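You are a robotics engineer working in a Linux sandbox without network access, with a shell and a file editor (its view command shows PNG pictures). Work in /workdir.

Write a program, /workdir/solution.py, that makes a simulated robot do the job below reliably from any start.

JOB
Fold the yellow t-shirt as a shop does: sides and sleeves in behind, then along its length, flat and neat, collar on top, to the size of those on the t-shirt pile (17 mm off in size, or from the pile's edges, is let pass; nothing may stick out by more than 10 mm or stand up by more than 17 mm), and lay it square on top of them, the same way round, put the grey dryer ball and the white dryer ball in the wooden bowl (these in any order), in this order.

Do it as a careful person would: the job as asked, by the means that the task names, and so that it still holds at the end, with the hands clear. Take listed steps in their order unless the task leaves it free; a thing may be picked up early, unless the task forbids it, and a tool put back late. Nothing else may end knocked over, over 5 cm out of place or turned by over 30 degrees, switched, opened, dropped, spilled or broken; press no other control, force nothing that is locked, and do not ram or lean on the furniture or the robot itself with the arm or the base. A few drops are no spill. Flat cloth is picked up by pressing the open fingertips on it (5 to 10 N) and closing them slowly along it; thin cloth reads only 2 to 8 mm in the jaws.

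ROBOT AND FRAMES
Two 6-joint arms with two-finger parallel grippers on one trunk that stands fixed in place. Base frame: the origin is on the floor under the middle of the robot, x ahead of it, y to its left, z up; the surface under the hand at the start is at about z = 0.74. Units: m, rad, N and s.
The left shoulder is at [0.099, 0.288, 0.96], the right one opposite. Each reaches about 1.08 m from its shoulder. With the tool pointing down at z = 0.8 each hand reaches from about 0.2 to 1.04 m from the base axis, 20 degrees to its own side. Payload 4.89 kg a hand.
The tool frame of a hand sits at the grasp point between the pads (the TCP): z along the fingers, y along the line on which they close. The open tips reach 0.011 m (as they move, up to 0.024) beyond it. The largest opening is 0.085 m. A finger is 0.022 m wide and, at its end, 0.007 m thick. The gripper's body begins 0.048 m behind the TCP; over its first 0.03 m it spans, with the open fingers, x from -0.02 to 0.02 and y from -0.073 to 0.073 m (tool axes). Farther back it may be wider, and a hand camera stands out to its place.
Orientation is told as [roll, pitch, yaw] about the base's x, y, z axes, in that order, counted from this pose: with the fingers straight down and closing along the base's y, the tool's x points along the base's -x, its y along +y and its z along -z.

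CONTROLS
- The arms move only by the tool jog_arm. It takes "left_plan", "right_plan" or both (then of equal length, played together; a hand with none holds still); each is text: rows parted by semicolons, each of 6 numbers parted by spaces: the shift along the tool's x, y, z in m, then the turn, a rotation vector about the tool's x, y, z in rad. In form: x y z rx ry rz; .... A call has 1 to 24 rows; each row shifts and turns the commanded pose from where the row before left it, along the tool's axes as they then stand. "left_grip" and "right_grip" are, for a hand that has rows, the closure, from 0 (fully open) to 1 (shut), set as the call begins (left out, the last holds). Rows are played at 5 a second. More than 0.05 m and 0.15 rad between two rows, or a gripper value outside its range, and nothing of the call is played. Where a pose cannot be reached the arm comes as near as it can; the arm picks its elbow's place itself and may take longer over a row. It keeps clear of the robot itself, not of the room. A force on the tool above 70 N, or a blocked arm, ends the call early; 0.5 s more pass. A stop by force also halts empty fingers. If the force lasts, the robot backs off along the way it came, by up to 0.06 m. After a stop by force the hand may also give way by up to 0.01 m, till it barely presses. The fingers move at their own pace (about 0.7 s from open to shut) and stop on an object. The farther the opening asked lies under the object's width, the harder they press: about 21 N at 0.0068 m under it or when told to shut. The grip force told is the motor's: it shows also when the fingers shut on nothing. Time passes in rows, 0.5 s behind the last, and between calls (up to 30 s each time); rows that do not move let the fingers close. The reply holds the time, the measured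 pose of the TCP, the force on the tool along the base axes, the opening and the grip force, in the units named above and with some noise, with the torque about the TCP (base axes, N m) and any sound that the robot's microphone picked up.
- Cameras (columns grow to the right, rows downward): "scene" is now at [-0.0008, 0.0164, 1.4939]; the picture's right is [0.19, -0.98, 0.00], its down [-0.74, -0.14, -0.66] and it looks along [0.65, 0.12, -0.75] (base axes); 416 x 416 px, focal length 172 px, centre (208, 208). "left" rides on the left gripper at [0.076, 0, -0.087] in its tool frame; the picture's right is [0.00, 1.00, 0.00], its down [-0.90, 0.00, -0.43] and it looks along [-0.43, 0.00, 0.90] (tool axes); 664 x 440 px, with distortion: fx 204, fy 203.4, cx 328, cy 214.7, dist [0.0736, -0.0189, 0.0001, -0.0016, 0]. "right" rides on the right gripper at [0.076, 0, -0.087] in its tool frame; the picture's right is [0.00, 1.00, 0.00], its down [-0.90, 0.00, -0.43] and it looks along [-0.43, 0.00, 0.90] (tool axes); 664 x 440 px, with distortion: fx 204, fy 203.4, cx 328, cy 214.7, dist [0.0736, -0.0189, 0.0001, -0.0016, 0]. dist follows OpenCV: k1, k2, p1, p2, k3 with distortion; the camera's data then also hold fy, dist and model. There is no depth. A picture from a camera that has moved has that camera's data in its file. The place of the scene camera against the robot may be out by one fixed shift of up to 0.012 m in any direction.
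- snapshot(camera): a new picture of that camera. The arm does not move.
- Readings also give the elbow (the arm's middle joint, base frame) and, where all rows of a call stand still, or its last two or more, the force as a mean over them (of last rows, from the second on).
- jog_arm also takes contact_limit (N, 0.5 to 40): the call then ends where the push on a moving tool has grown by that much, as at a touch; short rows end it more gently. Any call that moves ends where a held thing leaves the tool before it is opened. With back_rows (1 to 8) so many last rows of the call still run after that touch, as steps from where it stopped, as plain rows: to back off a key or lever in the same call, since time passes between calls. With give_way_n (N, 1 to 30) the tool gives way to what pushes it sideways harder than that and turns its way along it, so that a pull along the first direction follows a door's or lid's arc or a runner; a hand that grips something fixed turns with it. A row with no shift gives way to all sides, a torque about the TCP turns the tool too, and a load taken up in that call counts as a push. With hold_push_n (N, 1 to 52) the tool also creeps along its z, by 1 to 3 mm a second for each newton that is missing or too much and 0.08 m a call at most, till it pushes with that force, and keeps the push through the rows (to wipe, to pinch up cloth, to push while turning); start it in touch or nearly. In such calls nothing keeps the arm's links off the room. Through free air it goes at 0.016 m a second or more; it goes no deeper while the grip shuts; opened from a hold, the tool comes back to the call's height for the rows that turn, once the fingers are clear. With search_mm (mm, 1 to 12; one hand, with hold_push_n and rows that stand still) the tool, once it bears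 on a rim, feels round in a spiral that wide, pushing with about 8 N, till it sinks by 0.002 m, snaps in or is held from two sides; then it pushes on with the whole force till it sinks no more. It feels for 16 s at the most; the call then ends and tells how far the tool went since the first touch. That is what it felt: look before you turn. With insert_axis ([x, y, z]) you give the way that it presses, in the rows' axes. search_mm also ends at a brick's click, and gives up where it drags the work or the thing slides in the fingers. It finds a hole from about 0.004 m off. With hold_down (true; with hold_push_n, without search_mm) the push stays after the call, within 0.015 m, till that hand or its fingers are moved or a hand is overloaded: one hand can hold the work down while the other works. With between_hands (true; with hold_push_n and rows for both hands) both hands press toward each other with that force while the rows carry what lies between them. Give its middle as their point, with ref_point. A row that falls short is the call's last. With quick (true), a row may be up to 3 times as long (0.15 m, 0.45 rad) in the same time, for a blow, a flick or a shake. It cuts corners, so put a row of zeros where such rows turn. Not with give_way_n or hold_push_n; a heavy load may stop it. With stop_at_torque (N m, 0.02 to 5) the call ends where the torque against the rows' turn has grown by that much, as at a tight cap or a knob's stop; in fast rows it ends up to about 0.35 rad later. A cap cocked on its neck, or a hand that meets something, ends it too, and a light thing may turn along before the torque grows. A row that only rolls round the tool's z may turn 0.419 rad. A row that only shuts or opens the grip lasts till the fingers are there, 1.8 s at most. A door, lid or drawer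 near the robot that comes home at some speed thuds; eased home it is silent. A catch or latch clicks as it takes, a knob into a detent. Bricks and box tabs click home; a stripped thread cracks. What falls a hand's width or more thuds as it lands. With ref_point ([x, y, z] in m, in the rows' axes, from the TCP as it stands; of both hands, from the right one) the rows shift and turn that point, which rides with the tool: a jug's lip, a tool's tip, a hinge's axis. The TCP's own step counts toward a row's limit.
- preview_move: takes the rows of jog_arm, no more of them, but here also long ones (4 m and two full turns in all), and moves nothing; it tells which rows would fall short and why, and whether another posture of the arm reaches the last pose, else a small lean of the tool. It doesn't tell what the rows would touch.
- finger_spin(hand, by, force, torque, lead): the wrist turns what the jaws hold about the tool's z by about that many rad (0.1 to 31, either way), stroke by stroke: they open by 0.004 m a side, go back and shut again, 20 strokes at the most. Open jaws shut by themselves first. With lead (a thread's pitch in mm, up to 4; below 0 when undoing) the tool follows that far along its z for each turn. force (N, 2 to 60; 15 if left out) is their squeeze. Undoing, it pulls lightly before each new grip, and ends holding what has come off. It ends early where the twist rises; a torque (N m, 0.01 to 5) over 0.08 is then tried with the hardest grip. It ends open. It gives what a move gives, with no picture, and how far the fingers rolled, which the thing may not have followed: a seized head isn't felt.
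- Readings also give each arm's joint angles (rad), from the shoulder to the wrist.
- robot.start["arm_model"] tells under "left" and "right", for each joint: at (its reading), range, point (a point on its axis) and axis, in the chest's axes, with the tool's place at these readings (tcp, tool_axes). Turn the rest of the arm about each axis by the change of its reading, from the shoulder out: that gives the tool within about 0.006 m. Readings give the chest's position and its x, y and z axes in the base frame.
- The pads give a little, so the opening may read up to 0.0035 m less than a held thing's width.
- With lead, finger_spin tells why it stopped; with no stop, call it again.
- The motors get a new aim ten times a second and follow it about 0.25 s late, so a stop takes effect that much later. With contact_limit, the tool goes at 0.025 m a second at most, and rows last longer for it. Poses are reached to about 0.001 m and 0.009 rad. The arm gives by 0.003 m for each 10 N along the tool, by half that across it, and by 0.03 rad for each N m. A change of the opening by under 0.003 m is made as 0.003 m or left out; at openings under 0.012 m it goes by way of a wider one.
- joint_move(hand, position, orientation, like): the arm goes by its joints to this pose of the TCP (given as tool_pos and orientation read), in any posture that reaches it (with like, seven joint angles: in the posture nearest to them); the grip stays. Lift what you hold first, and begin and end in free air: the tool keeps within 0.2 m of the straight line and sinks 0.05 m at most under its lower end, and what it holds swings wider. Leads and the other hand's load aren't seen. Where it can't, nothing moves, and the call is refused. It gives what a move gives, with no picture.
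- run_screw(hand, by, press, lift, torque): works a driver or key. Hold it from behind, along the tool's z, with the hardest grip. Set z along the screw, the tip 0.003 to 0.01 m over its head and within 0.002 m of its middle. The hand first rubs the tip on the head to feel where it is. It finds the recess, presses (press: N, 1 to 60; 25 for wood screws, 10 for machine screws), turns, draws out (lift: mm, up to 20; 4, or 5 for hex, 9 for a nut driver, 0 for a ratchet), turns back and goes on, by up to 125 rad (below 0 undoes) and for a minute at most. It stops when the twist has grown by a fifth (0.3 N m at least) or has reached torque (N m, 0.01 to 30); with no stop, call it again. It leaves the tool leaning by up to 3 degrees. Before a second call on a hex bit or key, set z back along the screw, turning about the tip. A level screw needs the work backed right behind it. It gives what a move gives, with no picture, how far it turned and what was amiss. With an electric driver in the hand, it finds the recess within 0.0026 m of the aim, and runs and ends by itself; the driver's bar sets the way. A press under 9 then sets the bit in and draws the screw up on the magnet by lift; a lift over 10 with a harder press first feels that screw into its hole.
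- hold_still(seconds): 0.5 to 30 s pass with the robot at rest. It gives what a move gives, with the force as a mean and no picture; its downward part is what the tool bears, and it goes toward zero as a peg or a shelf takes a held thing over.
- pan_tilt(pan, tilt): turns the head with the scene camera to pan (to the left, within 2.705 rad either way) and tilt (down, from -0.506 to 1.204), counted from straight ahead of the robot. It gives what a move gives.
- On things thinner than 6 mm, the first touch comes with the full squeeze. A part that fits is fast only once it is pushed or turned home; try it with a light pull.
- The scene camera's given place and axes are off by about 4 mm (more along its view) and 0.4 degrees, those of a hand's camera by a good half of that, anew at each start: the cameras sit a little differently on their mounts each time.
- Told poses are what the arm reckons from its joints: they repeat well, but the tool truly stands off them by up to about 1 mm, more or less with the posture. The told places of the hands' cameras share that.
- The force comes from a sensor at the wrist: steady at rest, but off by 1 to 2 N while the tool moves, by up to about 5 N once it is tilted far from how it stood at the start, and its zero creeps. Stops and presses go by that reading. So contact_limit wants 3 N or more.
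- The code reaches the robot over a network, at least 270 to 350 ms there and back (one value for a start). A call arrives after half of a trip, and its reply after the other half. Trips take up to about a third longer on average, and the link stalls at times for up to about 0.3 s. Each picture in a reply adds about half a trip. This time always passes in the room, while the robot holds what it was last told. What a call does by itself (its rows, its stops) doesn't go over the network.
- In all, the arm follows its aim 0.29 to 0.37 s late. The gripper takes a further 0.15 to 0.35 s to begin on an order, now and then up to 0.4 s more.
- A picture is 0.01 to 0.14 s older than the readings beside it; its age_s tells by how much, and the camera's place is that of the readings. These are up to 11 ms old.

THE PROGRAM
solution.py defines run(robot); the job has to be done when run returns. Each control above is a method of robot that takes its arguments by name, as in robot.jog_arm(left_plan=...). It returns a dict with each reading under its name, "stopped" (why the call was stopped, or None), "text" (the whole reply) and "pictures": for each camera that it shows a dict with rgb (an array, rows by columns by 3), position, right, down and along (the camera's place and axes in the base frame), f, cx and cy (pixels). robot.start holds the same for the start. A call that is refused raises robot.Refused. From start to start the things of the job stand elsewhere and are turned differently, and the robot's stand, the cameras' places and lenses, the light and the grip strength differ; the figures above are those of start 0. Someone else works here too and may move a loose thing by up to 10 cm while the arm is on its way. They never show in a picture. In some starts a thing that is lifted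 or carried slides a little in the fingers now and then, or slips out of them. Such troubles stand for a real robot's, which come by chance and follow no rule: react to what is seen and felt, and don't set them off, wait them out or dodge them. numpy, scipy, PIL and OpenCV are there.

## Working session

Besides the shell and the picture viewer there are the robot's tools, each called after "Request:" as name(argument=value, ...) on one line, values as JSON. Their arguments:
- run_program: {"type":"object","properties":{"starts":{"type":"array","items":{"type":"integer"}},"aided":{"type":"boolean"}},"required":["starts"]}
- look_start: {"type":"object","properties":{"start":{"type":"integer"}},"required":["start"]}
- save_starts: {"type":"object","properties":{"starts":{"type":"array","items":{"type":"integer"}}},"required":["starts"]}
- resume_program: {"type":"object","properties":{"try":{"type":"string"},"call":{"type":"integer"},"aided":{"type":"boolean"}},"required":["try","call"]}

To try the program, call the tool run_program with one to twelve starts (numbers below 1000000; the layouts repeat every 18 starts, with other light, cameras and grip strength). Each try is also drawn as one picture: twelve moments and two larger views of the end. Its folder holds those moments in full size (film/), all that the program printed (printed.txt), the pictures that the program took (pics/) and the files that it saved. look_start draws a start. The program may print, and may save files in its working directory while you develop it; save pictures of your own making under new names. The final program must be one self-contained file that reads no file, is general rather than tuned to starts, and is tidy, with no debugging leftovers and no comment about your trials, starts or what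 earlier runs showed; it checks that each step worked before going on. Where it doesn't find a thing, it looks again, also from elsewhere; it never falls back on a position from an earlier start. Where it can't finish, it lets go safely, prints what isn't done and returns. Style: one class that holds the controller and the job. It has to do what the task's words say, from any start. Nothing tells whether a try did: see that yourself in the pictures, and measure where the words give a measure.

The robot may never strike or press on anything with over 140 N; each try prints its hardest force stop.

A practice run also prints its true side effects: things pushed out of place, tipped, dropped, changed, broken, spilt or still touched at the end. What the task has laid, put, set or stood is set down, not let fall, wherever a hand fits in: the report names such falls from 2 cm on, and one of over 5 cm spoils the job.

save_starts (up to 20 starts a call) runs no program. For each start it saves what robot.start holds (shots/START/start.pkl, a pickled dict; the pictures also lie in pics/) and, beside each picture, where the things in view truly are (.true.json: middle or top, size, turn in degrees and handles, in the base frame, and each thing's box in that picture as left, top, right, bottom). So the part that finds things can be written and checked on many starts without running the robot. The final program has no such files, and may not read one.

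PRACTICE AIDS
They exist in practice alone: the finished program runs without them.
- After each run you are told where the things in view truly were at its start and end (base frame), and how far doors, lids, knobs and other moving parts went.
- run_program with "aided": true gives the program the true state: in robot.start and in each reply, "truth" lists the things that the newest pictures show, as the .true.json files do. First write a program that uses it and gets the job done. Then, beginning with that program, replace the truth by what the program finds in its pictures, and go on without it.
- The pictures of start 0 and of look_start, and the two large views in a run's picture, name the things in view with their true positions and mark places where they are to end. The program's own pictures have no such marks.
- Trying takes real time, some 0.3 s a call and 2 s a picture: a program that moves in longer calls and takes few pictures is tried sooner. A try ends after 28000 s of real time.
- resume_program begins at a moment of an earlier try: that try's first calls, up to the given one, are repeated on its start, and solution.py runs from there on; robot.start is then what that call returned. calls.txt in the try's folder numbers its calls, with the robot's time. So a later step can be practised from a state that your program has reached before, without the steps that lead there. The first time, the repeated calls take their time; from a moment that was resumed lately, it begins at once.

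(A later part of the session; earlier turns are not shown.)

```bash
cd /workdir; cat src/d_spread.py
```

```text
    # ---- Making room ----

    def pile_at(self, y):
        return self.things['pile']._replace(middle=np.array([self.things['pile'].middle[0], y]), axis=AHEAD)

    def strokes(self, name, goal):
        """Ways to slide a thing to a goal, and the fingers' opening for them.

        The pile is pushed sideways at its lowest shirt; the empty bowl is drawn with the fingers spread in it.
        A stroke's points are: place, height, the line between the fingers, lean, length of a row.
        """
        thing = self.things[name]
        if name == 'pile':
            side = np.sign(left_of(thing.axis) @ (goal.middle - thing.middle))
            line = [(thing, 0.03, 0.1, 0.1), (thing, 0.03, 0.004, 0.03), (goal, 0.0, 0.004, 0.015),
                    (goal, 0.03, 0.006, 0.03), (goal, 0.04, 0.13, 0.04)]
            return [[(at.middle - side * left_of(at.axis) * (at.half[1] + gap), height, at.axis, -lean * side * left_of(at.axis), step)
                     for at, gap, height, step in line] for lean in (0.45, 0.3)], JAW
        way, outward = unit(goal.middle - thing.middle), unit(goal.middle - self.arms['left'].base[:2])
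        line = [(thing.middle, 0.12, 0.1), (thing.middle, 0.016, 0.03), (goal.middle + 0.016 * way, 0.016, 0.015),
                (goal.middle, 0.016, 0.02), (goal.middle, 0.12, 0.04)]
        return [[(place, height, way, -lean * outward, step) for place, height, step in line] for lean in (0, 0.2)], BALL_LOOSE

    def stroke(self, name, goal):
        """Slide a thing toward a goal along the first of its strokes that a hand can follow."""
        strokes, opening = self.strokes(name, goal)
        thing = self.things.pop(name)
        try:
            for stroke, hand, flip in itertools.product(strokes, HANDS[::-1] if name == 'pile' else HANDS, (0, 1)):
                first = angle_of(stroke[0][2])
                turn = wrapped(first + (flip - 0.5) * np.pi)
                legs = [Leg({hand: np.r_[place, self.table + height, turn + wrapped(angle_of(line) - first), lean]}, step, opening, 0, True)
                        for place, height, line, lean, step in stroke]
                start = {other: self.parked(other, [thing.middle, goal.middle]) for other in HANDS} | legs[0].goals
                planned = self.plan(legs[1:], start)[0]
                if planned and self.reach(hand, start[hand], opening):
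                    self.play(planned)
                    thing = goal
                    return
            raise Halted('the %s is out of reach' % name)
        finally:
            self.things[name] = thing

    def slide(self, name, goal):
        """Slide the pile or the bowl along the table till it is seen at a goal, and note where it belongs."""
        thing = self.homes.setdefault(name, self.things[name])
        ends = np.array([self.things[name].middle, goal.middle])
        self.clear_of_balls([Thing(ends.mean(0), AHEAD, thing.half + np.abs(ends[1] - ends[0]) / 2, thing.radius + 0.06, self.table)])
        for _ in range(4):
            with contextlib.suppress(Halted):
                self.see(name, 0.17 if name == 'pile' else 0.1)
            if (np.abs(goal.middle - self.things[name].middle) < [0.035, 0.02]).all():
                return
            self.stroke(name, goal)
        raise Halted('the %s could not be moved' % name)

    def clear_of_balls(self, zones):
        for name in BALLS:
            if name in self.things and min(distance_to(zone, self.things[name].middle) for zone in zones) < BALL_RADIUS:
                self.move_ball(name, self.hands_for(name)[:1], zones + self.work_zones)

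    def best_place(self, outline, names=('pile', 'bowl')):
        """Where the near end of a flat shirt of this outline is to lie, clear of these things and well in reach; and its room."""
        (front, right), (_, left) = self.bounds
        near = max(front + 0.01, 0.28)
        places = level_grid((near, right + 0.3), (near + 0.11, left - 0.3), 0.01, 0)[..., :2].reshape(-1, 2)
        points = places[:, None] + np.vstack([outline * [1, share] for share in (1, 0.5, 0)])
        room = np.min([distance_to(self.things[name], points).min(1) for name in names], 0)
        best = np.argmax(8 * np.minimum(room, 0.035) - 0.6 * np.abs(places[:, 1]) - places[:, 0])
        return places[best], room[best]

    def make_room(self):
        """Choose where to spread and to fold the shirt, and clear these places.

        A bowl or a pile that crowds them out of the reach of both arms is slid aside.
        """
        collar_ahead = self.pattern[::6, ::-1]
        collar_near = [LENGTH, 0] - collar_ahead
        bowl = self.things['bowl']
        if self.best_place(collar_ahead, ['bowl'])[0][1] < -0.2:
            self.slide('bowl', bowl._replace(middle=np.array([bowl.middle[0], self.bounds[1, 1] - 0.13])))
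        place, room = self.best_place(collar_near)
        if place[1] > 0.11 or room < 0.01:
            self.slide('pile', self.pile_at(self.best_place(collar_ahead, ['bowl'])[0][1] - 0.35))
        self.spread_place, self.fold_place = self.best_place(collar_ahead)[0] + 0.02 * AHEAD, self.best_place(collar_near)[0]
        self.work_zones = [Thing(place + 0.24 * AHEAD, AHEAD, np.array([0.26, width]), 0.05, self.table)
                           for place, width in ((self.spread_place - 0.02 * AHEAD, 0.23), (self.fold_place, 0.16))]
        self.clear_of_balls(self.work_zones)

    # ---- Spreading the shirt ----

    def drag_out(self, shirt):
        """Lift the shirt by a tip of its outline and lay it out long across the work place."""
        corners = self.corners(shirt.edge)[0]
        end, way = np.array([max(self.bounds[0, 0] + 0.18, 0.4), self.spread_place[1] + 0.3]), unit([-0.12, 1])

        def options():
            for rank, index in enumerate(corners[np.argsort(-(shirt.edge[corners] @ [0.7, -0.7]))]):
                tip = self.tip_pinch(shirt, index)
                for turn, short in itertools.product((0, 0.5, -0.5, 1.0, -1.0, 1.57), (0, 0.08)):
                    pinch = tip._replace(across=heading(angle_of(tip.across) + turn))
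                    stations = self.lay_stations([pinch.point], [end - short * way], way, 0.42, 0.04, 0.0)
                    stations[0] = stations[0]._replace(height=0.08)
                    stations[1] = stations[1]._replace(points=[pinch.point], height=0.36)
                    stations[-1] = stations[-1]._replace(height=0.015)
                    yield 10 * rank + 2 * abs(turn), [pinch], stations + self.leave_stations(stations[-1], way, 0.035, 0.02, 0.03)

        return self.best_handling(options()), np.array([end + 0.03 * way, *(end - 0.42 * way + np.outer([0.13, -0.13], AHEAD))])

    def lay_forward(self, pinches, stretch):
        """Lift the shirt at two pinches and lay it out with them at the far side, level with each other."""
        held, length = np.array([pinch.point for pinch in pinches]), 0.31
        apart = np.outer([0.5, -0.5], LEFT) * np.sign(held[0, 1] - held[1, 1]) * (norm(held[0] - held[1]) + stretch)

        def options():
            for rank, (x, drag) in enumerate(itertools.product((length, length - 0.05, length - 0.1), (0.06, 0.0, -0.06))):
                stations = self.lay_stations(held, self.spread_place + x * AHEAD + apart, AHEAD, length, drag)
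                yield 1.5 * rank, pinches, stations + self.leave_stations(stations[-1], AHEAD, 0.03, 0.025, 0.02)

        return self.best_handling(options()), self.spread_place + [[-0.03, 0.2], [-0.03, -0.2], [0.33, 0.25], [0.33, -0.25]]

    def lay_by_ends(self, shirt):
        first = shirt.edge[:, 1].argmax()
        ends = first, norm(shirt.edge - shirt.edge[first]).argmax()
        return self.lay_forward([self.tip_pinch(shirt, index) for index in ends], 0.01)

    def lay_by_sleeves(self, shirt, side):
        """Lay the shirt out by the sleeve that lies open and the tip of its outline opposite to it."""
        sleeve = norm(shirt.edge - shirt.place([side * (CUFF_TOP[0] + 0.01), CUFF_TOP[1] + 0.005])).argmin()
        opposite = np.argmax(shirt.edge @ unit(shirt.place([-side * 0.2, 0.3]) - shirt.place([side * 0.2, 0.33])))
        pinches = [self.tip_pinch(shirt, index) for index in (sleeve, opposite)]
        across = left_of(unit(pinches[0].point - pinches[1].point))
        return self.lay_forward([pinch._replace(across=across) for pinch in pinches], 0.015)

    def lay_by_hem(self, shirt, turn_over):
        """Lift the shirt by the corners of its hem and lay it out, collar near if the wrists can turn so far."""
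        pinches = []
        gather, beyond, inset, stretch, tilt = self.V['hem']
        for side in (1, -1):
            out = side * shirt.across
            point = self.edge_along(shirt, shirt.place([side * 0.136, 0.02]), out) - inset * out
            pinches.append(Pinch(self.edge_along(shirt, point, -shirt.along) + (gather / 2 - beyond) * shirt.along, shirt.along))
        held, face = np.array([pinch.point for pinch in pinches]), -1 if turn_over else 1
        span = np.clip(2 * (HEM[0] - inset) + stretch, norm(held[0] - held[1]), norm(held[0] - held[1]) + 0.015 + stretch)
        ways = [(-AHEAD, self.fold_place + LENGTH * AHEAD)] + [(side * LEFT, self.spread_place + [0.22, -side * 0.22]) for side in (1, -1)]

        def options():
            for rank, (along, hem) in enumerate(ways):
                if face * shirt.along @ along < -0.45:
                    continue
                ends = hem + 0.03 * along - np.outer([0.5, -0.5], left_of(along)) * face * span
                for drag in (0.06, 0.03, 0.0, -0.03):
                    stations = self.lay_stations(held, ends, -along, 0.43, drag, tilt)
                    yield 30 * bool(rank) - 60 * drag, pinches, stations + self.leave_stations(stations[-1], -along, 0.024, 0.045)

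        return self.best_handling(options(), gather), self.fold_place + [LENGTH, 0] - self.pattern[::8, ::-1]

    def spread(self, expected):
        """Lay the shirt out again and again till it lies flat, front down and collar near."""
        done = []
        for _ in range(16):
            shirt = self.fit_pattern(self.see_shirt(expected))
            hem, neck, sleeves = ([self.shows(shirt, (side * v, u), radius) for side in (1, -1)]
                                  for v, u, radius in ((*HEM, 0.08), (*NECK_POINT, 0.05), (0.2, 0.31, 0.09)))
            flat, front_up = shirt.score > 0.9 and shirt.area > 0.125, shirt.print is not None
            self.note('fit %.2f hem %.2f neck %.2f sleeves %s area %.3f print %d along %.0f' % (shirt.score, min(hem), min(neck), np.round(sleeves, 2), shirt.area, front_up, np.degrees(angle_of(shirt.along))))
            neat = min(hem + neck) > (0.5 if done[-2:] == ['hem'] * 2 else 0.72)
            if flat and neat and not front_up and shirt.along @ AHEAD < -0.96:
                return shirt
            steps = {}
            if (flat or shirt.score > 0.6 and min(hem) > 0.7) and done[-4:] != ['hem'] * 4:
                steps['hem'] = lambda: self.lay_by_hem(shirt, front_up or not flat and shirt.along @ AHEAD > 0)
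            if shirt.score > 0.5 and shirt.area > 0.07 and max(sleeves) > 0.7 and done[-2:] != ['sleeves'] * 2:
                steps['sleeves'] = lambda: self.lay_by_sleeves(shirt, (1, -1)[np.argmax(sleeves)])
            if done[-1:] == ['drag'] and self.failures < 3:
                steps['ends'] = lambda: self.lay_by_ends(shirt)
            steps['drag'] = lambda: self.drag_out(shirt)
            for name, step in steps.items():
                handling, expected = step()
                self.note(name, handling and handling.cost)
                if handling:
                    break
            else:
                raise Halted('the shirt is out of reach')
            if self.handle(handling):
                done.append(name)
            else:
                expected = np.vstack([expected, shirt.edge[::8]])
        raise Halted('the shirt could not be spread flat')
```

```bash
cd /workdir; cat src/e_fold.py
```

```text
    # ---- Folding ----

    def demand(self, measure, limit, complaint):
        """Halt if a measure of the shirt is over its limit, which eases from one go to the next."""
        if measure > limit + self.slack:
            raise Halted(complaint)

    @staticmethod
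    def side_line(shirt, ends, out):
        """A line moved onto the straight edge of the outline near it, and how far the outline strays from it."""
        along, length = unit(ends[1] - ends[0]), norm(ends[1] - ends[0])
        run, off = np.array([along, out]) @ (shirt.edge - ends[0]).T
        near = (run > 0.02) & (run < length - 0.02) & (np.abs(off) < 0.06) & (shirt.normals @ out > 0.5)
        if near.sum() * 0.003 < length / 2:
            raise Halted('a side of the shirt is not straight')
        weights = np.ones(near.sum())
        for _ in range(6):
            line = np.polyfit(run[near], off[near], 1, w=weights)
            weights = 1 / np.hypot(1, (off[near] - np.polyval(line, run[near])) / 0.003)
        return ends + np.outer(np.polyval(line, [0, length]), out), (off - np.polyval(line, run)).max()

    def box_of(self, shirt, axis):
        """The box that a folded shirt lies in, given its axis roughly, and how far its outline strays beyond the sides."""
        axes = np.array([axis, left_of(axis)])
        low, high = np.percentile(shirt.edge @ axes.T, [1, 99], axis=0)
        line = np.array([[low[0], (low[1] + high[1]) / 2], [high[0], (low[1] + high[1]) / 2]]) @ axes
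        sides, strays = zip(*[self.side_line(shirt, line + PILE_HALF[1] * out, out) for out in (axes[1], -axes[1])])
        line, half = np.mean(sides, 0), np.array([high[0] - low[0], norm(sides[0] - sides[1]).mean()]) / 2
        self.note('box', (2 * half).round(4), 'widths', norm(sides[0] - sides[1]).round(4), 'stray', round(max(strays), 4))
        return Thing(line.mean(0), unit(line[1] - line[0]), half, 0.0, self.table), max(strays)

    @staticmethod
    def arc_stations(held, way, spans, landing, bulge, tilt):
        """Stations that take pinched cloth over one way, each pinch by its span, in a gable that bulges toward an arc."""
        return [Station(held + np.outer(share * spans, way),
                        landing + spans * ((1 - bulge) * min(share, 1 - share) + bulge * np.sqrt(share * (1 - share))),
                        lean=share * tilt * way, step=0.035) for share in (0.1, 0.3, 0.5, 0.7, 0.9, 1.0)]

    def fold_side(self, shirt, line, out):
        """Fold a side in over a line from hem to collar, by its sleeve and as near to its hem as a hand reaches."""
        along, gather = unit(line[1] - line[0]), 0.03
        hem, sleeve = self.edge_along(shirt, line[0] + 0.04 * out, -along), line[0] + 0.325 * along + 0.1 * out

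        def options():
            for rank, inset in enumerate((0.02, 0.045, 0.07, 0.095)):
                edge = np.array([self.edge_along(shirt, point, out) for point in (hem + inset * along, sleeve)])
                held = edge - (gather / 2 - 0.004) * out
                stations = self.arc_stations(held, -out, 2 * (held - line[0]) @ out - gather, np.array([0.007, 0.012]), 0.4, self.V['tilt'])
                yield 1.5 * rank, [Pinch(point, out) for point in held], stations + self.leave_stations(stations[-1], -out, 0.024, 0.045)

        if not self.handle(self.best_handling(options(), gather)):
            raise Halted('a side of the shirt could not be folded in')

    def fold_sides(self, shirt):
        """Fold both sides in; returns the outline of the strip and its box, whose axis points to the collar."""
        first = shirt.place([[STRIP_WIDTH / 2, 0.0], [STRIP_WIDTH / 2, 0.425]])
        across = left_of(unit(first[1] - first[0]))
        rest = shirt.edge[(shirt.edge - first[0]) @ across > 0]
        self.fold_side(shirt, first, -across)
        shirt = self.see_shirt(np.vstack([first, rest]), 0.04)
        self.note('first moved', ((self.side_line(shirt, first, -across)[0] - first) @ -across).round(4))
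        first, stray = self.side_line(shirt, first, -across)
        self.demand(stray, 0.015, 'the first side is not folded in neatly')
        along = unit(first[1] - first[0])
        second = first + STRIP_WIDTH * left_of(along)
        self.fold_side(shirt, second, left_of(along))
        strip = self.see_shirt(np.vstack([first, second]), 0.045)
        box, stray = self.box_of(strip, along)
        self.demand(max(stray, abs(2 * box.half[1] - STRIP_WIDTH - 0.005), LENGTH - 0.015 - 2 * box.half[0]), 0.015,
                    'the sides are not folded in neatly')
        return strip, box

    def end_pinches(self, shirt, box, gather, tip):
        """Pinches that straddle, at its corners, the end of a folded shirt to which its box's axis points."""
        pinches = []
        for out in np.outer([1, -1], left_of(box.axis)):
            side = self.edge_along(shirt, box.middle + (box.half[0] - 0.06) * box.axis + box.half[1] * out, out)
            point = self.edge_along(shirt, side - 0.02 * out, box.axis) - (gather / 2 - 0.004) * box.axis
            pinches.append(Pinch(point, box.axis, self.V['side_lean'] * out + tip * box.axis))
        return pinches

    def fold_across(self, strip, box):
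        """Draw the strip nearer by its shoulders and fold these over onto the hem.

        Returns the outline of the packet and its box, whose axis points to the collar.
        """
        V = self.V
        gather, way = 0.045, -box.axis
        pinches = self.end_pinches(strip, box, gather, 0.04)
        held = np.array([pinch.point for pinch in pinches])
        spans = 2 * (box.middle - held) @ way - gather + V['over2']
        pull = np.clip(box.middle[0] + box.half[0] - 0.82, 0.02, 0.18)
        stations = [Station(held - share * pull * way, height, step=0.03) for share, height in ((0.2, 0.035), (1.0, 0.04))]
        stations += self.arc_stations(held - pull * way, way, spans, 0.015, V['bulge2'], V['tilt2'])
        if not self.handle(self.best_handling([(0, pinches, stations + self.leave_stations(stations[-1], way, 0.024, 0.06))], gather)):
            raise Halted('the shirt could not be folded across')
        half = box._replace(middle=box.middle + way * (box.half[0] / 2 - pull - 0.03), half=box.half * [0.5, 1])
        packet = self.see_shirt(box_corners(half), 0.045)
        box, stray = self.box_of(packet, way)
        self.demand(max(stray, abs(2 * box.half[0] - PACKET[0]) - 0.01, self.collar_misfit(packet, box) - 0.012), 0.012,
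                    'the shirt is not folded across neatly')
        return packet, box

    def collar_misfit(self, packet, box):
        """How far the top layer of a packet falls short of the open end or lies to one side, told by the print on it."""
        if packet.print is None:
            return np.inf
        along, across = np.array([box.axis, left_of(box.axis)]) @ (packet.print - box.middle)
        self.note('print to end %.4f aside %.4f' % (box.half[0] - along, across))
        return max(box.half[0] - along - PRINT_TO_NECK, abs(across) - 0.008)

    # ---- Laying the shirt on the pile ----

    def plan_transfer(self, pile, packet, box):
        """Plan to lift the packet by the corners of its open end and to lay it on the pile."""
        V = self.V
        gather = 0.055
        pinches = self.end_pinches(packet, box, gather, 0.08)
        held = np.array([pinch.point for pinch in pinches])
        own = (held - box.middle) @ np.array([box.axis, left_of(box.axis)]).T - [0.016, 0]
        stations = self.lay_stations(held, pile.middle + own @ [pile.axis, left_of(pile.axis)], pile.axis, 0.2, V['drag'], V['tilt3'], PILE_HEIGHT)
        stations[:2] = Station(held - 0.02 * box.axis, 0.05), Station(held - 0.12 * box.axis, 0.2)
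        stations[2] = stations[2]._replace(points=(stations[1].points + stations[3].points) / 2)
        stations[5] = stations[5]._replace(height=PILE_HEIGHT + 0.012)
        stations = [station._replace(step=step) for station, step in zip(stations, (0.03, 0.04, 0.04, 0.04, 0.03, 0.02))]
        actual, self.things['pile'] = self.things['pile'], pile
        handling = self.best_handling([(0, pinches, stations + self.leave_stations(stations[-1], pile.axis, 0.04, 0.07))], gather)
        self.things['pile'] = actual
        return handling

    def lay_on_pile(self, packet, box):
        """Lay the packet on the pile. A pile that only one hand can reach is slid nearer first."""
        self.see('pile', 0.17)
        handling = self.plan_transfer(self.things['pile'], packet, box)
        if handling is None:
            self.slide('pile', self.pile_at(box.middle[1] - 2 * PILE_HALF[1] - 0.045))
            handling = self.plan_transfer(self.things['pile'], packet, box)
        if not self.handle(handling):
            raise Halted('the shirt could not be taken to the pile')

    def highest_on_pile(self, picture):
        """How far the cloth on the pile rises at most, by matching its grain with that in a picture from a little aside."""
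        pile, hand = self.things['pile'], picture['hand']
        aside = (self.aim[hand] + np.r_[step * self.frame[hand][1][:, 1], 0, 0, 0] for step in (0.09, -0.09))
        if not any(self.reach(hand, pose, JAW) for pose in aside):
            raise Halted('no camera can be brought over the pile')
        pictures = picture, self.picture(hand)
        grains = [grain(picture) * cv2.erode(np.uint8(yellow(picture)), np.ones((7, 7), np.uint8)) for picture in pictures]
        grid = level_grid(0.006 - PILE_HALF, PILE_HALF - 0.006, CELL, 0)[..., :2] @ [pile.axis, left_of(pile.axis)] + pile.middle
        match = []
        for millimetres in range(70):
            points = np.dstack([grid, np.full(grid.shape[:2], self.table + PILE_HEIGHT + millimetres / 1000)])
            first, second = (np.nan_to_num(sample(field, picture, points)) for field, picture in zip(grains, pictures))
            match.append(cv2.GaussianBlur(first * second, (0, 0), 0.007 / CELL))
        return cv2.medianBlur(np.uint8(np.argmax(match, 0) * (np.max(match, 0) > 0.2)), 7).max() / 1000

    def check_on_pile(self):
        """Halt unless the shirt lies on the pile, true to its size and edges, collar on top and flat."""
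        pile = self.things['pile']
        shirt = self.see_shirt(box_corners(pile), 0.05)
        box, stray = self.box_of(shirt, pile.axis)
        seen = (shirt.edge - pile.middle) @ np.array([pile.axis, left_of(pile.axis)]).T
        beyond = np.array([seen.max(0), -seen.min(0)]) - PACKET / 2
        self.note('beyond far,left / near,right', np.round(beyond, 4).tolist(), 'size', beyond.sum(0).round(4))
        if self.patch(shirt.picture, self.blue(shirt.picture), pile.middle, 0.3, PILE_HEIGHT):
            raise Halted('the shirt does not cover the pile')
        self.demand(np.abs([*beyond, beyond.sum(0)]).max(), 0.011, 'the shirt is not true to the pile')
        self.demand(max(stray, self.collar_misfit(shirt, box)), 0.006, 'something sticks out of the folded shirt')
        self.demand(self.highest_on_pile(shirt.picture), SHIRT_HEIGHT + 0.016, 'the folded shirt is not flat')
```

```bash
cd /workdir; cat src/f_balls.py src/g_job.py src/z_run.py src/y_base.py src/y_exp.py; cat mock.py
```

```text
    # ---- The balls ----

    def ball_poses(self, hand, place, height, opening, across=None):
        """Poses that have a ball at this place and height between the fingertips, best first.

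        The fingers close along the given line, or else where they keep farthest from other things.
        """
        yaws = np.arange(-6, 7) * np.pi / 6 if across is None else wrapped(angle_of(across) + np.array([0.5, -0.5]) * np.pi)
        turns, tcp, axes = self.turned_poses(yaws, opening)
        poses = np.c_[np.r_[place, self.table + height] - BALL_DEPTH * axes[:, :, 2] - tcp, turns[:, 3:]]
        fingers = place + 0.05 * np.stack([axes[:, :2, 1], -axes[:, :2, 1]])
        room = np.min([distance_to(thing, fingers).min(0) for thing in self.things.values()], 0)
        cost = norm(poses[:, 4:]) + 2 * np.abs(axes[:, 2, 1]) - 20 * np.minimum(room, 0.03) + 0.05 * np.abs(poses[:, 3] - self.aim[hand][3])
        good = (self.posture(hand, poses, opening)[0] > 0.004) & (self.posture(hand, poses + RAISE, opening)[0] > 0.004)
        good &= norm(poses[:, 4:]) < 0.6
        return poses[good][np.argsort(cost[good])]

    def reaches(self, hand, name):
        """Whether a hand can handle a ball at the place of a thing."""
        thing = self.things.pop(name)
        poses = self.ball_poses(hand, thing.middle, BALL_RADIUS + BOWL_FLOOR, JAW)
        self.things[name] = thing
        return (norm(poses[:, 4:]) < 0.45).sum() > 10

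    def free_spot(self, near, hands, avoid=()):
        """The nearest free place for a ball that these hands reach."""
        spots = level_grid(self.bounds[0] + 0.12, self.bounds[1] - [0.22, 0.2], 0.02, 0)[..., :2].reshape(-1, 2)
        spots = spots[np.min([distance_to(thing, spots) for thing in (*self.things.values(), *avoid)], 0) > 0.07]
        for hand in hands:
            poses = np.c_[spots, np.tile([self.table + 0.12, 0, 0, 0], (len(spots), 1))]
            spots = spots[self.posture(hand, poses, JAW)[0] > (-0.01 if len(hands) == 1 else 0.01)]
        if not len(spots):
            raise Halted('there is no free place for a ball')
        return spots[norm(spots - near).argmin()]

    def pick_ball(self, name, hand):
        """Look at a ball from over it till it is found under the hand, then grip and lift it."""
        ball = self.things.pop(name)
        try:
            for _ in range(4):
                if not any(self.reach(hand, pose + RAISE, JAW) for pose in self.ball_poses(hand, ball.middle, BALL_RADIUS, JAW)[:8]):
                    raise Halted('a ball is out of reach')
                seen = [seen for seen in self.balls_in(self.picture(hand), ball.middle, 0.13)
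                        if all(distance_to(thing, seen.middle) > 0 for thing in self.things.values())]
                if not seen:
                    raise Halted('a ball is not where it was')
                before, ball = ball, min(seen, key=lambda seen: norm(seen.middle - ball.middle))
                if norm(ball.middle - before.middle) < 0.015:
                    break
            self.shift([hand], np.r_[ball.middle - before.middle, -0.6 * RAISE[2]], 0.04, JAW)
            self.shift([hand], [0, 0, -0.4 * RAISE[2]], 0.02, JAW, contact_limit=8)
            self.set_opening(hand, BALL_GRIP)
            self.shift([hand], RAISE[:3], 0.03, BALL_GRIP)
            if not self.holds_ball(hand):
                raise Halted('the fingers missed the ball')
        except Halted:
            self.things[name] = ball
            raise

    def holds_ball(self, hand):
        return self.opening[hand] == BALL_GRIP and self.reply[hand + '_grip_width'] > BALL_GRIP + 0.003

    def set_opening(self, hand, opening):
        """Open or close the fingers, with the TCP staying where it is."""
        drops = [self.finger_drop(self.frame[hand][1], width) for width in (opening, self.opening[hand])]
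        self.shift([hand], [0, 0, drops[1] - drops[0]], 0.03, opening, rest=3)

    def set_ball_down(self, hand, place, floor, across=None):
        """Lower the ball in a hand till it touches down, let go of it and lift the hand."""
        poses = self.ball_poses(hand, place, floor + BALL_RADIUS, BALL_GRIP, across)
        down = next((pose for pose in poses[:8] if self.reach(hand, pose + RAISE, BALL_GRIP)), None)
        if down is None or not self.holds_ball(hand):
            raise Halted('the ball could not be carried to its place')
        self.shift([hand], -0.5 * RAISE[:3], 0.04, BALL_GRIP)
        try:
            self.shift([hand], -0.54 * RAISE[:3], 0.01, BALL_GRIP, contact_limit=4)
        except Halted as touch:
            self.note('touch', round(self.aim[hand][2] - down[2], 4), touch)
        if self.aim[hand][2] < down[2] + 0.02:
            self.set_opening(hand, BALL_LOOSE)
        self.shift([hand], RAISE[:3], 0.03, self.opening[hand])
        if self.opening[hand] != BALL_LOOSE:
            raise Halted('something is in the way of the ball')

    def move_ball(self, name, hands, avoid=()):
        """Move a ball with the first of these hands to a free place that they all reach."""
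        ball = self.things[name]
        spot = self.free_spot(ball.middle, hands, avoid)
        self.pick_ball(name, hands[0])
        self.set_ball_down(hands[0], spot, 0.0)
        self.things[name] = ball._replace(middle=spot)

    def put_ball_in_bowl(self, name, hand):
        """Set a ball down in the bowl, at one side of it, opposite a ball that is there."""
        self.pick_ball(name, hand)
        picture = self.see('bowl', 0.085, hands=[hand], opening=BALL_GRIP)
        bowl = self.things.pop('bowl')
        try:
            inside = self.balls_in(picture, bowl.middle, 0.045, True)
            side = unit(bowl.middle - (inside[0].middle if inside else self.arms[hand].base[:2]))
            place = inside[0].middle + 0.052 * side if inside else bowl.middle + 0.024 * side
            offset = np.clip((place - bowl.middle) @ side, 0.018, 0.04)
            self.note('bowl', bowl.middle, 'inside', [b.middle for b in inside], 'offset', offset)
            self.set_ball_down(hand, bowl.middle + offset * side, BOWL_FLOOR, left_of(side))
        finally:
            self.things['bowl'] = bowl

    def hands_for(self, name):
        """The hands that reach a ball, the nearer one first."""
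        hands = [hand for hand in HANDS if self.reaches(hand, name)]
        if not hands:
            raise Halted('a ball is out of reach')
        return sorted(hands, key=lambda hand: norm(self.things[name].middle - self.arms[hand].base[:2]))

    def bring_ball(self, name):
        """Put a ball in the bowl, by way of the table if no one hand reaches both."""
        hand = max(self.hands_for(name), key=lambda hand: self.reaches(hand, 'bowl'))
        if not self.reaches(hand, 'bowl'):
            other = HANDS[hand == 'left']
            self.move_ball(name, [hand, other])
            hand = other
        self.put_ball_in_bowl(name, hand)

    # ---- The job ----

    def let_go(self):
        """Set down whatever a hand still holds, and lift the hands clear."""
        for hand in filter(self.holds_ball, HANDS):
            with contextlib.suppress(Halted):
                self.set_ball_down(hand, self.free_spot(self.aim[hand][:2], [hand]), 0.0)
        self.put_down()

    def fold_shirt(self, slack):
        """One go at spreading the shirt, folding it and laying it on the pile."""
        self.slack = slack
        shirt = self.survey(['shirt', 'bowl'] + ['pile'] * ('pile' not in self.things), len(BALLS))
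        self.make_room()
        self.lay_on_pile(*self.fold_across(*self.fold_sides(self.spread(shirt.edge[::6]))))
        self.slack = min(slack, 0.004)
        self.check_on_pile()

    def fill_bowl(self):
        """One go at putting the balls that are still on the table in the bowl."""
        missing = len(BALLS) - self.balls_in_bowl()
        if missing:
            self.survey([], missing)
            for name in [name for name in BALLS if name in self.things]:
                self.bring_ball(name)
            if self.balls_in_bowl() < len(BALLS):
                raise Halted('a ball is not in the bowl')

    def balls_in_bowl(self):
        picture = self.see('bowl', 0.1)
        return len(self.balls_in(picture, self.things['bowl'].middle, 0.05, True))

    def keep_trying(self, what, step, goes):
        """Repeat a step, with the arguments of one go after another, till it has worked; says so if it never has."""
        for arguments in goes:
            try:
                step(*arguments)
                return True
            except (Halted, self.robot.Refused) as reason:
                print('A go at %s ended early: %s.' % (what, reason))
                self.take_measured_poses()
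                self.let_go()
        print('Not done: %s.' % what)
        return False

    def park(self):
        rest = {hand: np.r_[0.45, self.arms[hand].base[1] * 0.7, self.table + 0.3, 0, 0, 0] for hand in HANDS}
        if not self.travel(self.settle(rest, self.aim, JAW)[0], JAW):
            raise Halted('there is no way to the resting place')

    def do_job(self):
        if self.keep_trying('finding the table', self.find_table, [()] * 2):
            self.keep_trying('folding the t-shirt onto the pile', self.fold_shirt, [[slack] for slack in SLACKS])
            for name, home in self.homes.items():
                self.keep_trying('putting the %s back' % name, self.slide, [(name, home)] * 2)
            if 'bowl' in self.things:
                self.things['pile'] = self.things['pile']._replace(top=self.table + PILE_HEIGHT + 2 * SHIRT_HEIGHT)
                self.keep_trying('putting the balls in the bowl', self.fill_bowl, [()] * 5)
        self.keep_trying('taking the hands clear', self.park, [()] * 2)


def run(robot):
    ShirtJob(robot).do_job()

import os, re, time
class Spy:
    def __init__(s, robot, out): s.r = robot; s.out = out; s.start = robot.start; s.Refused = robot.Refused; s.n = 0
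    def __getattr__(s, k): return getattr(s.r, k)
    def snapshot(s, camera):
        r = s.r.snapshot(camera=camera); s.last = camera
        print('  PIC#%d' % s.n, camera, file=s.out, flush=True); s.n += 1
        for t in r.get('truth', []):
            if t['name'] == 'yellow t-shirt': print('       shirt top', t['top_z'], 'own', t['own_corners'], 'neck', t['neck'], 'corners', t['corners'], file=s.out, flush=True)
            if 'folded blue' in t['name']: print('      ', t['name'], t['centre'], t['yaw'], file=s.out, flush=True)
            if 'ball' in t['name'] or 'wooden' in t['name']: print('      ', t['name'], t['centre'], file=s.out, flush=True)
        return r
class TimeUp(Exception): pass
class Dev(ShirtJob):
    cap = 1e9
    def note(self, *a): print(*a, file=self.out, flush=True)
    def jog(self, rows, opening, options):
        if self.reply['time_s'] > self.cap: raise TimeUp()
        try: super().jog(rows, opening, options)
        finally:
            L = self.reply
            self.note('[%.0f] t %s n%d o%.3f' % (time.time()-self.t0, L['time_s'], len(next(iter(rows.values()))), opening), (L['stopped'] or '')[:90],
                   *[f"|{h[0]} {np.round(self.aim[h], 3).tolist()} F{L[h+'_wrist_force'][2]} w{L[h+'_grip_width']}" for h in rows], *[l[:200] for l in L['text'].split('\n') if 'short by' in l])
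    def pair(self):
        h = self.robot.last; right = self.frame[h][1][:, 1]
        for d in (0.09, -0.09):
            goal = {h: self.aim[h] + np.r_[d*right, 0, 0, 0]}
            way = self.plan([Leg(goal, 0.1, JAW, 1, True)], self.aim)[0]
            if way:
                self.play(way); self.note('PAIR'); return self.robot.snapshot(camera=h)
    def survey(self, *a):
        r = super().survey(*a); self.note('SURVEY', self.bounds.round(3).tolist(), {k: t.middle.round(3).tolist() for k, t in self.things.items()}); return r
def run(robot):
    out = open('log.txt', 'w'); c = Exp(Spy(robot, out)); c.out = out; c.t0 = time.time()
    try: c.job(int(re.findall(r'\d+', os.getcwd())[-1]))
    except TimeUp: c.note('TIME UP')
    except Exception:
        import traceback; c.note(traceback.format_exc())

SLACKS = (0.0,)
class Exp(Dev):
    cap = 420
    def demand(self, measure, limit, complaint):
        self.note('CHECK %.4f / %.4f %s' % (measure, limit, complaint if measure > limit else 'ok'))
        if measure > limit + 0.025: raise Halted(complaint)
    def best_handling(self, *a):
        h = super().best_handling(*a); self.note('plan', h and (h.hands, round(h.cost, 2))); return h
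    def see_shirt(self, *a): self.last_shirt = super().see_shirt(*a); self.note('SEEN'); return self.last_shirt
    def highest_on_pile(self, p): r = super().highest_on_pile(p); self.note('PAIRED'); return r
    def check_on_pile(self):
        super().check_on_pile()
        pile = self.things['pile']; shirt = self.last_shirt; box = self.box_of(shirt, pile.axis)[0]; back = box._replace(axis=-box.axis)
        for kind, inside, op in self.V['pats']:
            pinches = [p._replace(lean=0.15 * unit(p.lean)) for p in self.end_pinches(shirt, back, 2 * inside + 0.008, 0.0)]
            pts = np.array([p.point for p in pinches]); S = lambda d, h, **k: Station(pts + d * pile.axis, PILE_HEIGHT + h, opening=op, **k)
            st = dict(press=[S(0, 0.05), S(0, 0.001, step=0.015, rest=3), S(0, 0.08, step=0.025)],
                      half=[S(0, 0.05), S(0, 0.012, step=0.015, rest=3), S(0, 0.08, step=0.025)],
                      out=[S(0.05, 0.05), S(0.05, 0.022, step=0.02), S(-0.045, 0.022, step=0.015), S(-0.045, 0.08)])[kind]
            h = self.best_handling([(0, pinches, st)], op)
            if h:
                self.play(h.approach[:-1])
                if not self.travel({k: v[-1] for k, v in h.carry[0][0].items()}, op): continue
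                self.play(h.carry[1:2]); self.play(h.carry[2:]); self.note('PAT', kind, inside, op); self.picture('right')
        super().check_on_pile()
    def job(self, start):
        self.V = VARIANTS.get(start, VARIANTS[STARTS[start % 12]]); self.note(self.V)
        self.do_job()
STARTS = [5, 7, 13, 17, 9, 1, 3, 4, 6, 10, 18, 11]
PATS = [[('press', 0.025, 0.0), ('out', 0.025, 0.0)], [('out', 0.025, 0.0), ('press', 0.035, 0.03)], [('press', 0.012, 0.0), ('press', 0.04, 0.0)], [('half', 0.025, 0.0), ('press', 0.025, 0.0)]]
VARIANTS = {s: dict(hem=(0.028, 0.004, 0.015, 0.012, (0.4, -0.2)[i // 2 % 2]), tilt=(0.0, -0.25)[i % 2], over2=0.008, tilt2=(0.0, -0.25)[i // 3 % 2], bulge2=(0.7, 0.4)[(i + i // 2) % 2], side_lean=0.1,
                    tilt3=-0.3, drag=(0.025, 0.05)[i // 6], pats=PATS[(i + i // 4) % 4]) for i, s in enumerate(STARTS)}
import sys, pickle, json, glob, time, numpy as np, cv2
exec(open('solution.py').read()); exec(open('src/x_layouts.py').read())
from ortho import load
from lib import rays
from lastpics import hand_pics
LAY={v[0]:(np.array(k)/1000,)+v[1:] for k,v in LAYOUTS.items()}
FIX={5:(0.667,-0.133,11),13:(0.605,-0.811,2)}
Y=(215,200,70)
class Mock:
    class Refused(Exception): pass
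    def __init__(s,n):
        s.start=pickle.load(open(f'shots/{n%18}/start.pkl','rb')); s.t=0
        s.C,s.front,s.yc,bowl,pile,balls=LAY[n%18]; pile=FIX.get(n%18,pile)
        s.bowl=np.array(bowl); s.pile=np.array(pile[:2]); s.pa=heading(np.radians(pile[2])); s.balls=[np.r_[b,0.765] for b in balls]
        s.pose={h:(np.array(s.start[h+'_tool_pos']),Rotation.from_euler('xyz',s.start[h+'_orientation']).as_matrix()@TOOL_DOWN) for h in HANDS}
        s.w=dict.fromkeys(HANDS,0.085); s.poly=None; s.held={}; s.z=0.745; s.rays={}
    def jog_arm(s,**k):
        n=0; stopped=None
        for h in HANDS:
            if h+'_plan' in k:
                rows=np.array([[float(v) for v in r.split()] for r in k[h+'_plan'].split(';')]); assert n in (0,len(rows)) and len(rows)<=24; n=len(rows)
                f=3 if k.get('quick') else 1
                assert norm(rows[:,:3]).max()<=0.05*f and norm(rows[:,3:]).max()<=0.15*f,(norm(rows[:,:3]).max(),norm(rows[:,3:]).max())
                p,R=s.pose[h]
                if h+'_grip' in k:
                    s.w[h]=max(0.004,0.085*(1-k[h+'_grip'])); s.held.pop(h,None)
                    for i,b in enumerate(s.balls):
                        if norm(b-p)<0.025 and s.w[h]<0.05: s.held[h]=i; s.w[h]=0.048
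                for r in rows: p=p+R@r[:3]; R=R@Rotation.from_rotvec(r[3:]).as_matrix()
                s.pose[h]=p,R
                if h in s.held: s.balls[s.held[h]]=p+0.007*R[:,2]
        s.t+=0.2*n+0.9; out=dict(stopped=stopped,text='',time_s=round(s.t,1))
        for h in HANDS:
            p,R=s.pose[h]; low=p[2]-np.abs(R[2])@ShirtJob.fingertip(s.w[h])
            out.update({h+'_tool_pos':p.tolist(),h+'_orientation':Rotation.from_matrix(R@TOOL_DOWN).as_euler('xyz').tolist(),h+'_wrist_force':[0,0,round(max(0,(0.7425-low)/0.0003),1)],h+'_grip_width':round(s.w[h],4)})
        return out
    def snapshot(s,camera):
        pic=dict(s.start['pictures'][camera]); R0=Rotation.from_euler('xyz',s.start[camera+'_orientation']).as_matrix()@TOOL_DOWN; p,R=s.pose[camera]
        if camera not in s.rays:
            v,u=np.mgrid[:440,:664]; s.rays[camera]=unit(rays({**pic,**{a:np.array(pic[a]) for a in ('right','down','along')}},np.c_[u.ravel(),v.ravel()]))
        o=pic['position']=p+R@R0.T@(np.array(pic['position'])-s.start[camera+'_tool_pos'])
        for a in ('right','down','along'): pic[a]=R@R0.T@np.array(pic[a])
        d=s.rays[camera]@(R@R0.T).T
        at=lambda z:(o+d*((z-o[2])/np.minimum(d[:,2:],-1e-3)))[:,:2]
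        im=np.zeros((440*664,3),np.uint8); im[:]=(150,130,110); q=at(0.74)
        im[(q[:,0]>s.front)&(q[:,0]<s.front+0.76)&(np.abs(q[:,1]-s.yc)<0.75)]=(120,135,150)
        q=(at(0.776)-s.pile)@np.array([s.pa,left_of(s.pa)]).T
        im[(np.abs(q[:,1])<0.0945)&(q[:,0]>-0.1145)&(q[:,0]<0.1145-0.01*(np.abs(q[:,1])<0.04))]=(60,80,160)
        im[norm(at(0.782)-s.bowl)<0.071]=(170,115,65)
        for i,b in enumerate(s.balls): im[norm(np.cross(d,b-o))<0.025]=((140,138,140),(215,212,212))[i]
        im=im.reshape(440,664,3)
        for poly,col in s.poly:
            cv2.fillPoly(im,[np.int32(project(pic,np.c_[poly,np.full(len(poly),s.z)])*8)],col,cv2.LINE_AA,3)
        pic['rgb']=im; s.t+=0.6; s.last=camera
        return dict(pictures={camera:pic})
class M(Exp):
    def real(s,k,run='010',start=55):
        pic=load(hand_pics(f'runs/{run}_start{start}')[k]); th,s.things=s.things,{}; e=s.shirt_in(pic,np.array([0.45,0.15])).edge; s.things=th; return e
    def put(s,e,red=None): s.robot.r.poly=[(e,Y)]+([(red+0.025*heading(np.arange(12)*np.pi/6),(220,60,60))] if red is not None else [])
    def drag_out(s,sh):
        r=super().drag_out(sh); e=s.real(1,start=30); e=e[e[:,1]<0.44]; e=e-e[e[:,1].argmax()]; s.put(e@[heading(0.12),left_of(heading(0.12))]+r[1][0]); return r
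    def lay_by_ends(s,sh):
        r=super().lay_by_ends(sh); s.put(s.real(2)-[0.62,0.03]+s.spread_place+[0.31,0]); return r
    def lay_by_sleeves(s,sh,side):
        r=super().lay_by_sleeves(sh,side); s.put(s.real(3)-[0.62,0.03]+s.spread_place+[0.33,0]); return r
    def lay_by_hem(s,sh,t):
        r=super().lay_by_hem(sh,t); e=s.real(4); s.put(e-[0.735,0.06]+s.fold_place+[0.452,0]); return r
    def fold_side(s,sh,line,out,*a):
        r=super().fold_side(sh,line,out,*a); P=s.robot.r.poly; e=P[0][0]; P[0]=(e-np.maximum((e-line[0])@out,0)[:,None]*out,Y); return r
    def handle(s,h):
        r=super().handle(h); f=getattr(s,'after',None); s.after=None
        if f and r: f()
        return r
    def fold_across(s,strip,box):
        def f():
            way=-box.axis; e=s.robot.r.poly[0][0]-(np.clip(box.middle[0]+box.half[0]-0.82,0.02,0.18)+0.03)*way; mid=((e@way).max()+(e@way).min())/2; e=e+np.maximum(mid-e@way,0)[:,None]*way; s.put(e,(e.max(0)+e.min(0))/2-0.05*way)
        s.after=f; return super().fold_across(strip,box)
    def stroke(s,name,goal):
        super().stroke(name,goal); m=s.robot.r; s.notes.append('<%s %.2f>'%(name,goal.middle[1]))
        if name=='bowl': m.bowl=goal.middle
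        else:
            if m.z>0.76: m.poly=[(p+goal.middle-m.pile,c) for p,c in m.poly]
            m.pile=goal.middle; m.pa=heading(angle_of(goal.axis)+0.11*(m.z<0.76))
    def lay_on_pile(s,*a):
        super().lay_on_pile(*a); p=s.things['pile']; s.put(box_corners(p),p.middle-0.05*p.axis); s.robot.r.z=0.797
    def best_handling(s,*a):
        t=time.process_time(); h=super().best_handling(*a)
        s.notes.append('%s%.2f/%.1fs'%(''.join(x[0] for x in h.hands),h.cost,time.process_time()-t) if h else 'FAIL/%.1fs'%(time.process_time()-t)); return h
    def highest_on_pile(s,p): return 0*super().highest_on_pile(p)
def one(n):
    out=open(f'v/mock{n}.txt','w'); m=Mock(n); c=M(Spy(m,out)); c.out=out; c.notes=[]; c.t0=time.time(); t=time.process_time()
    e=c.real(0); c.put(e-e.mean(0)+m.C); err=''
    try:
        with contextlib.redirect_stdout(out): c.job(n)
    except Exception:
        import traceback; err=traceback.format_exc()[-200:].replace("\n"," ")
    return ' '.join(map(str,(n,c.spread_place.round(2),c.fold_place.round(2),'t %.0f cpu %.0f pics %d'%(m.t,time.process_time()-t,c.robot.n),*c.notes,'balls',np.round([norm(b[:2]-m.bowl) for b in m.balls],3),err)))
if __name__=='__main__':
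    from multiprocessing import Pool
    for r in Pool(2).imap(one,eval(sys.argv[-1])): print(r,flush=True)
```

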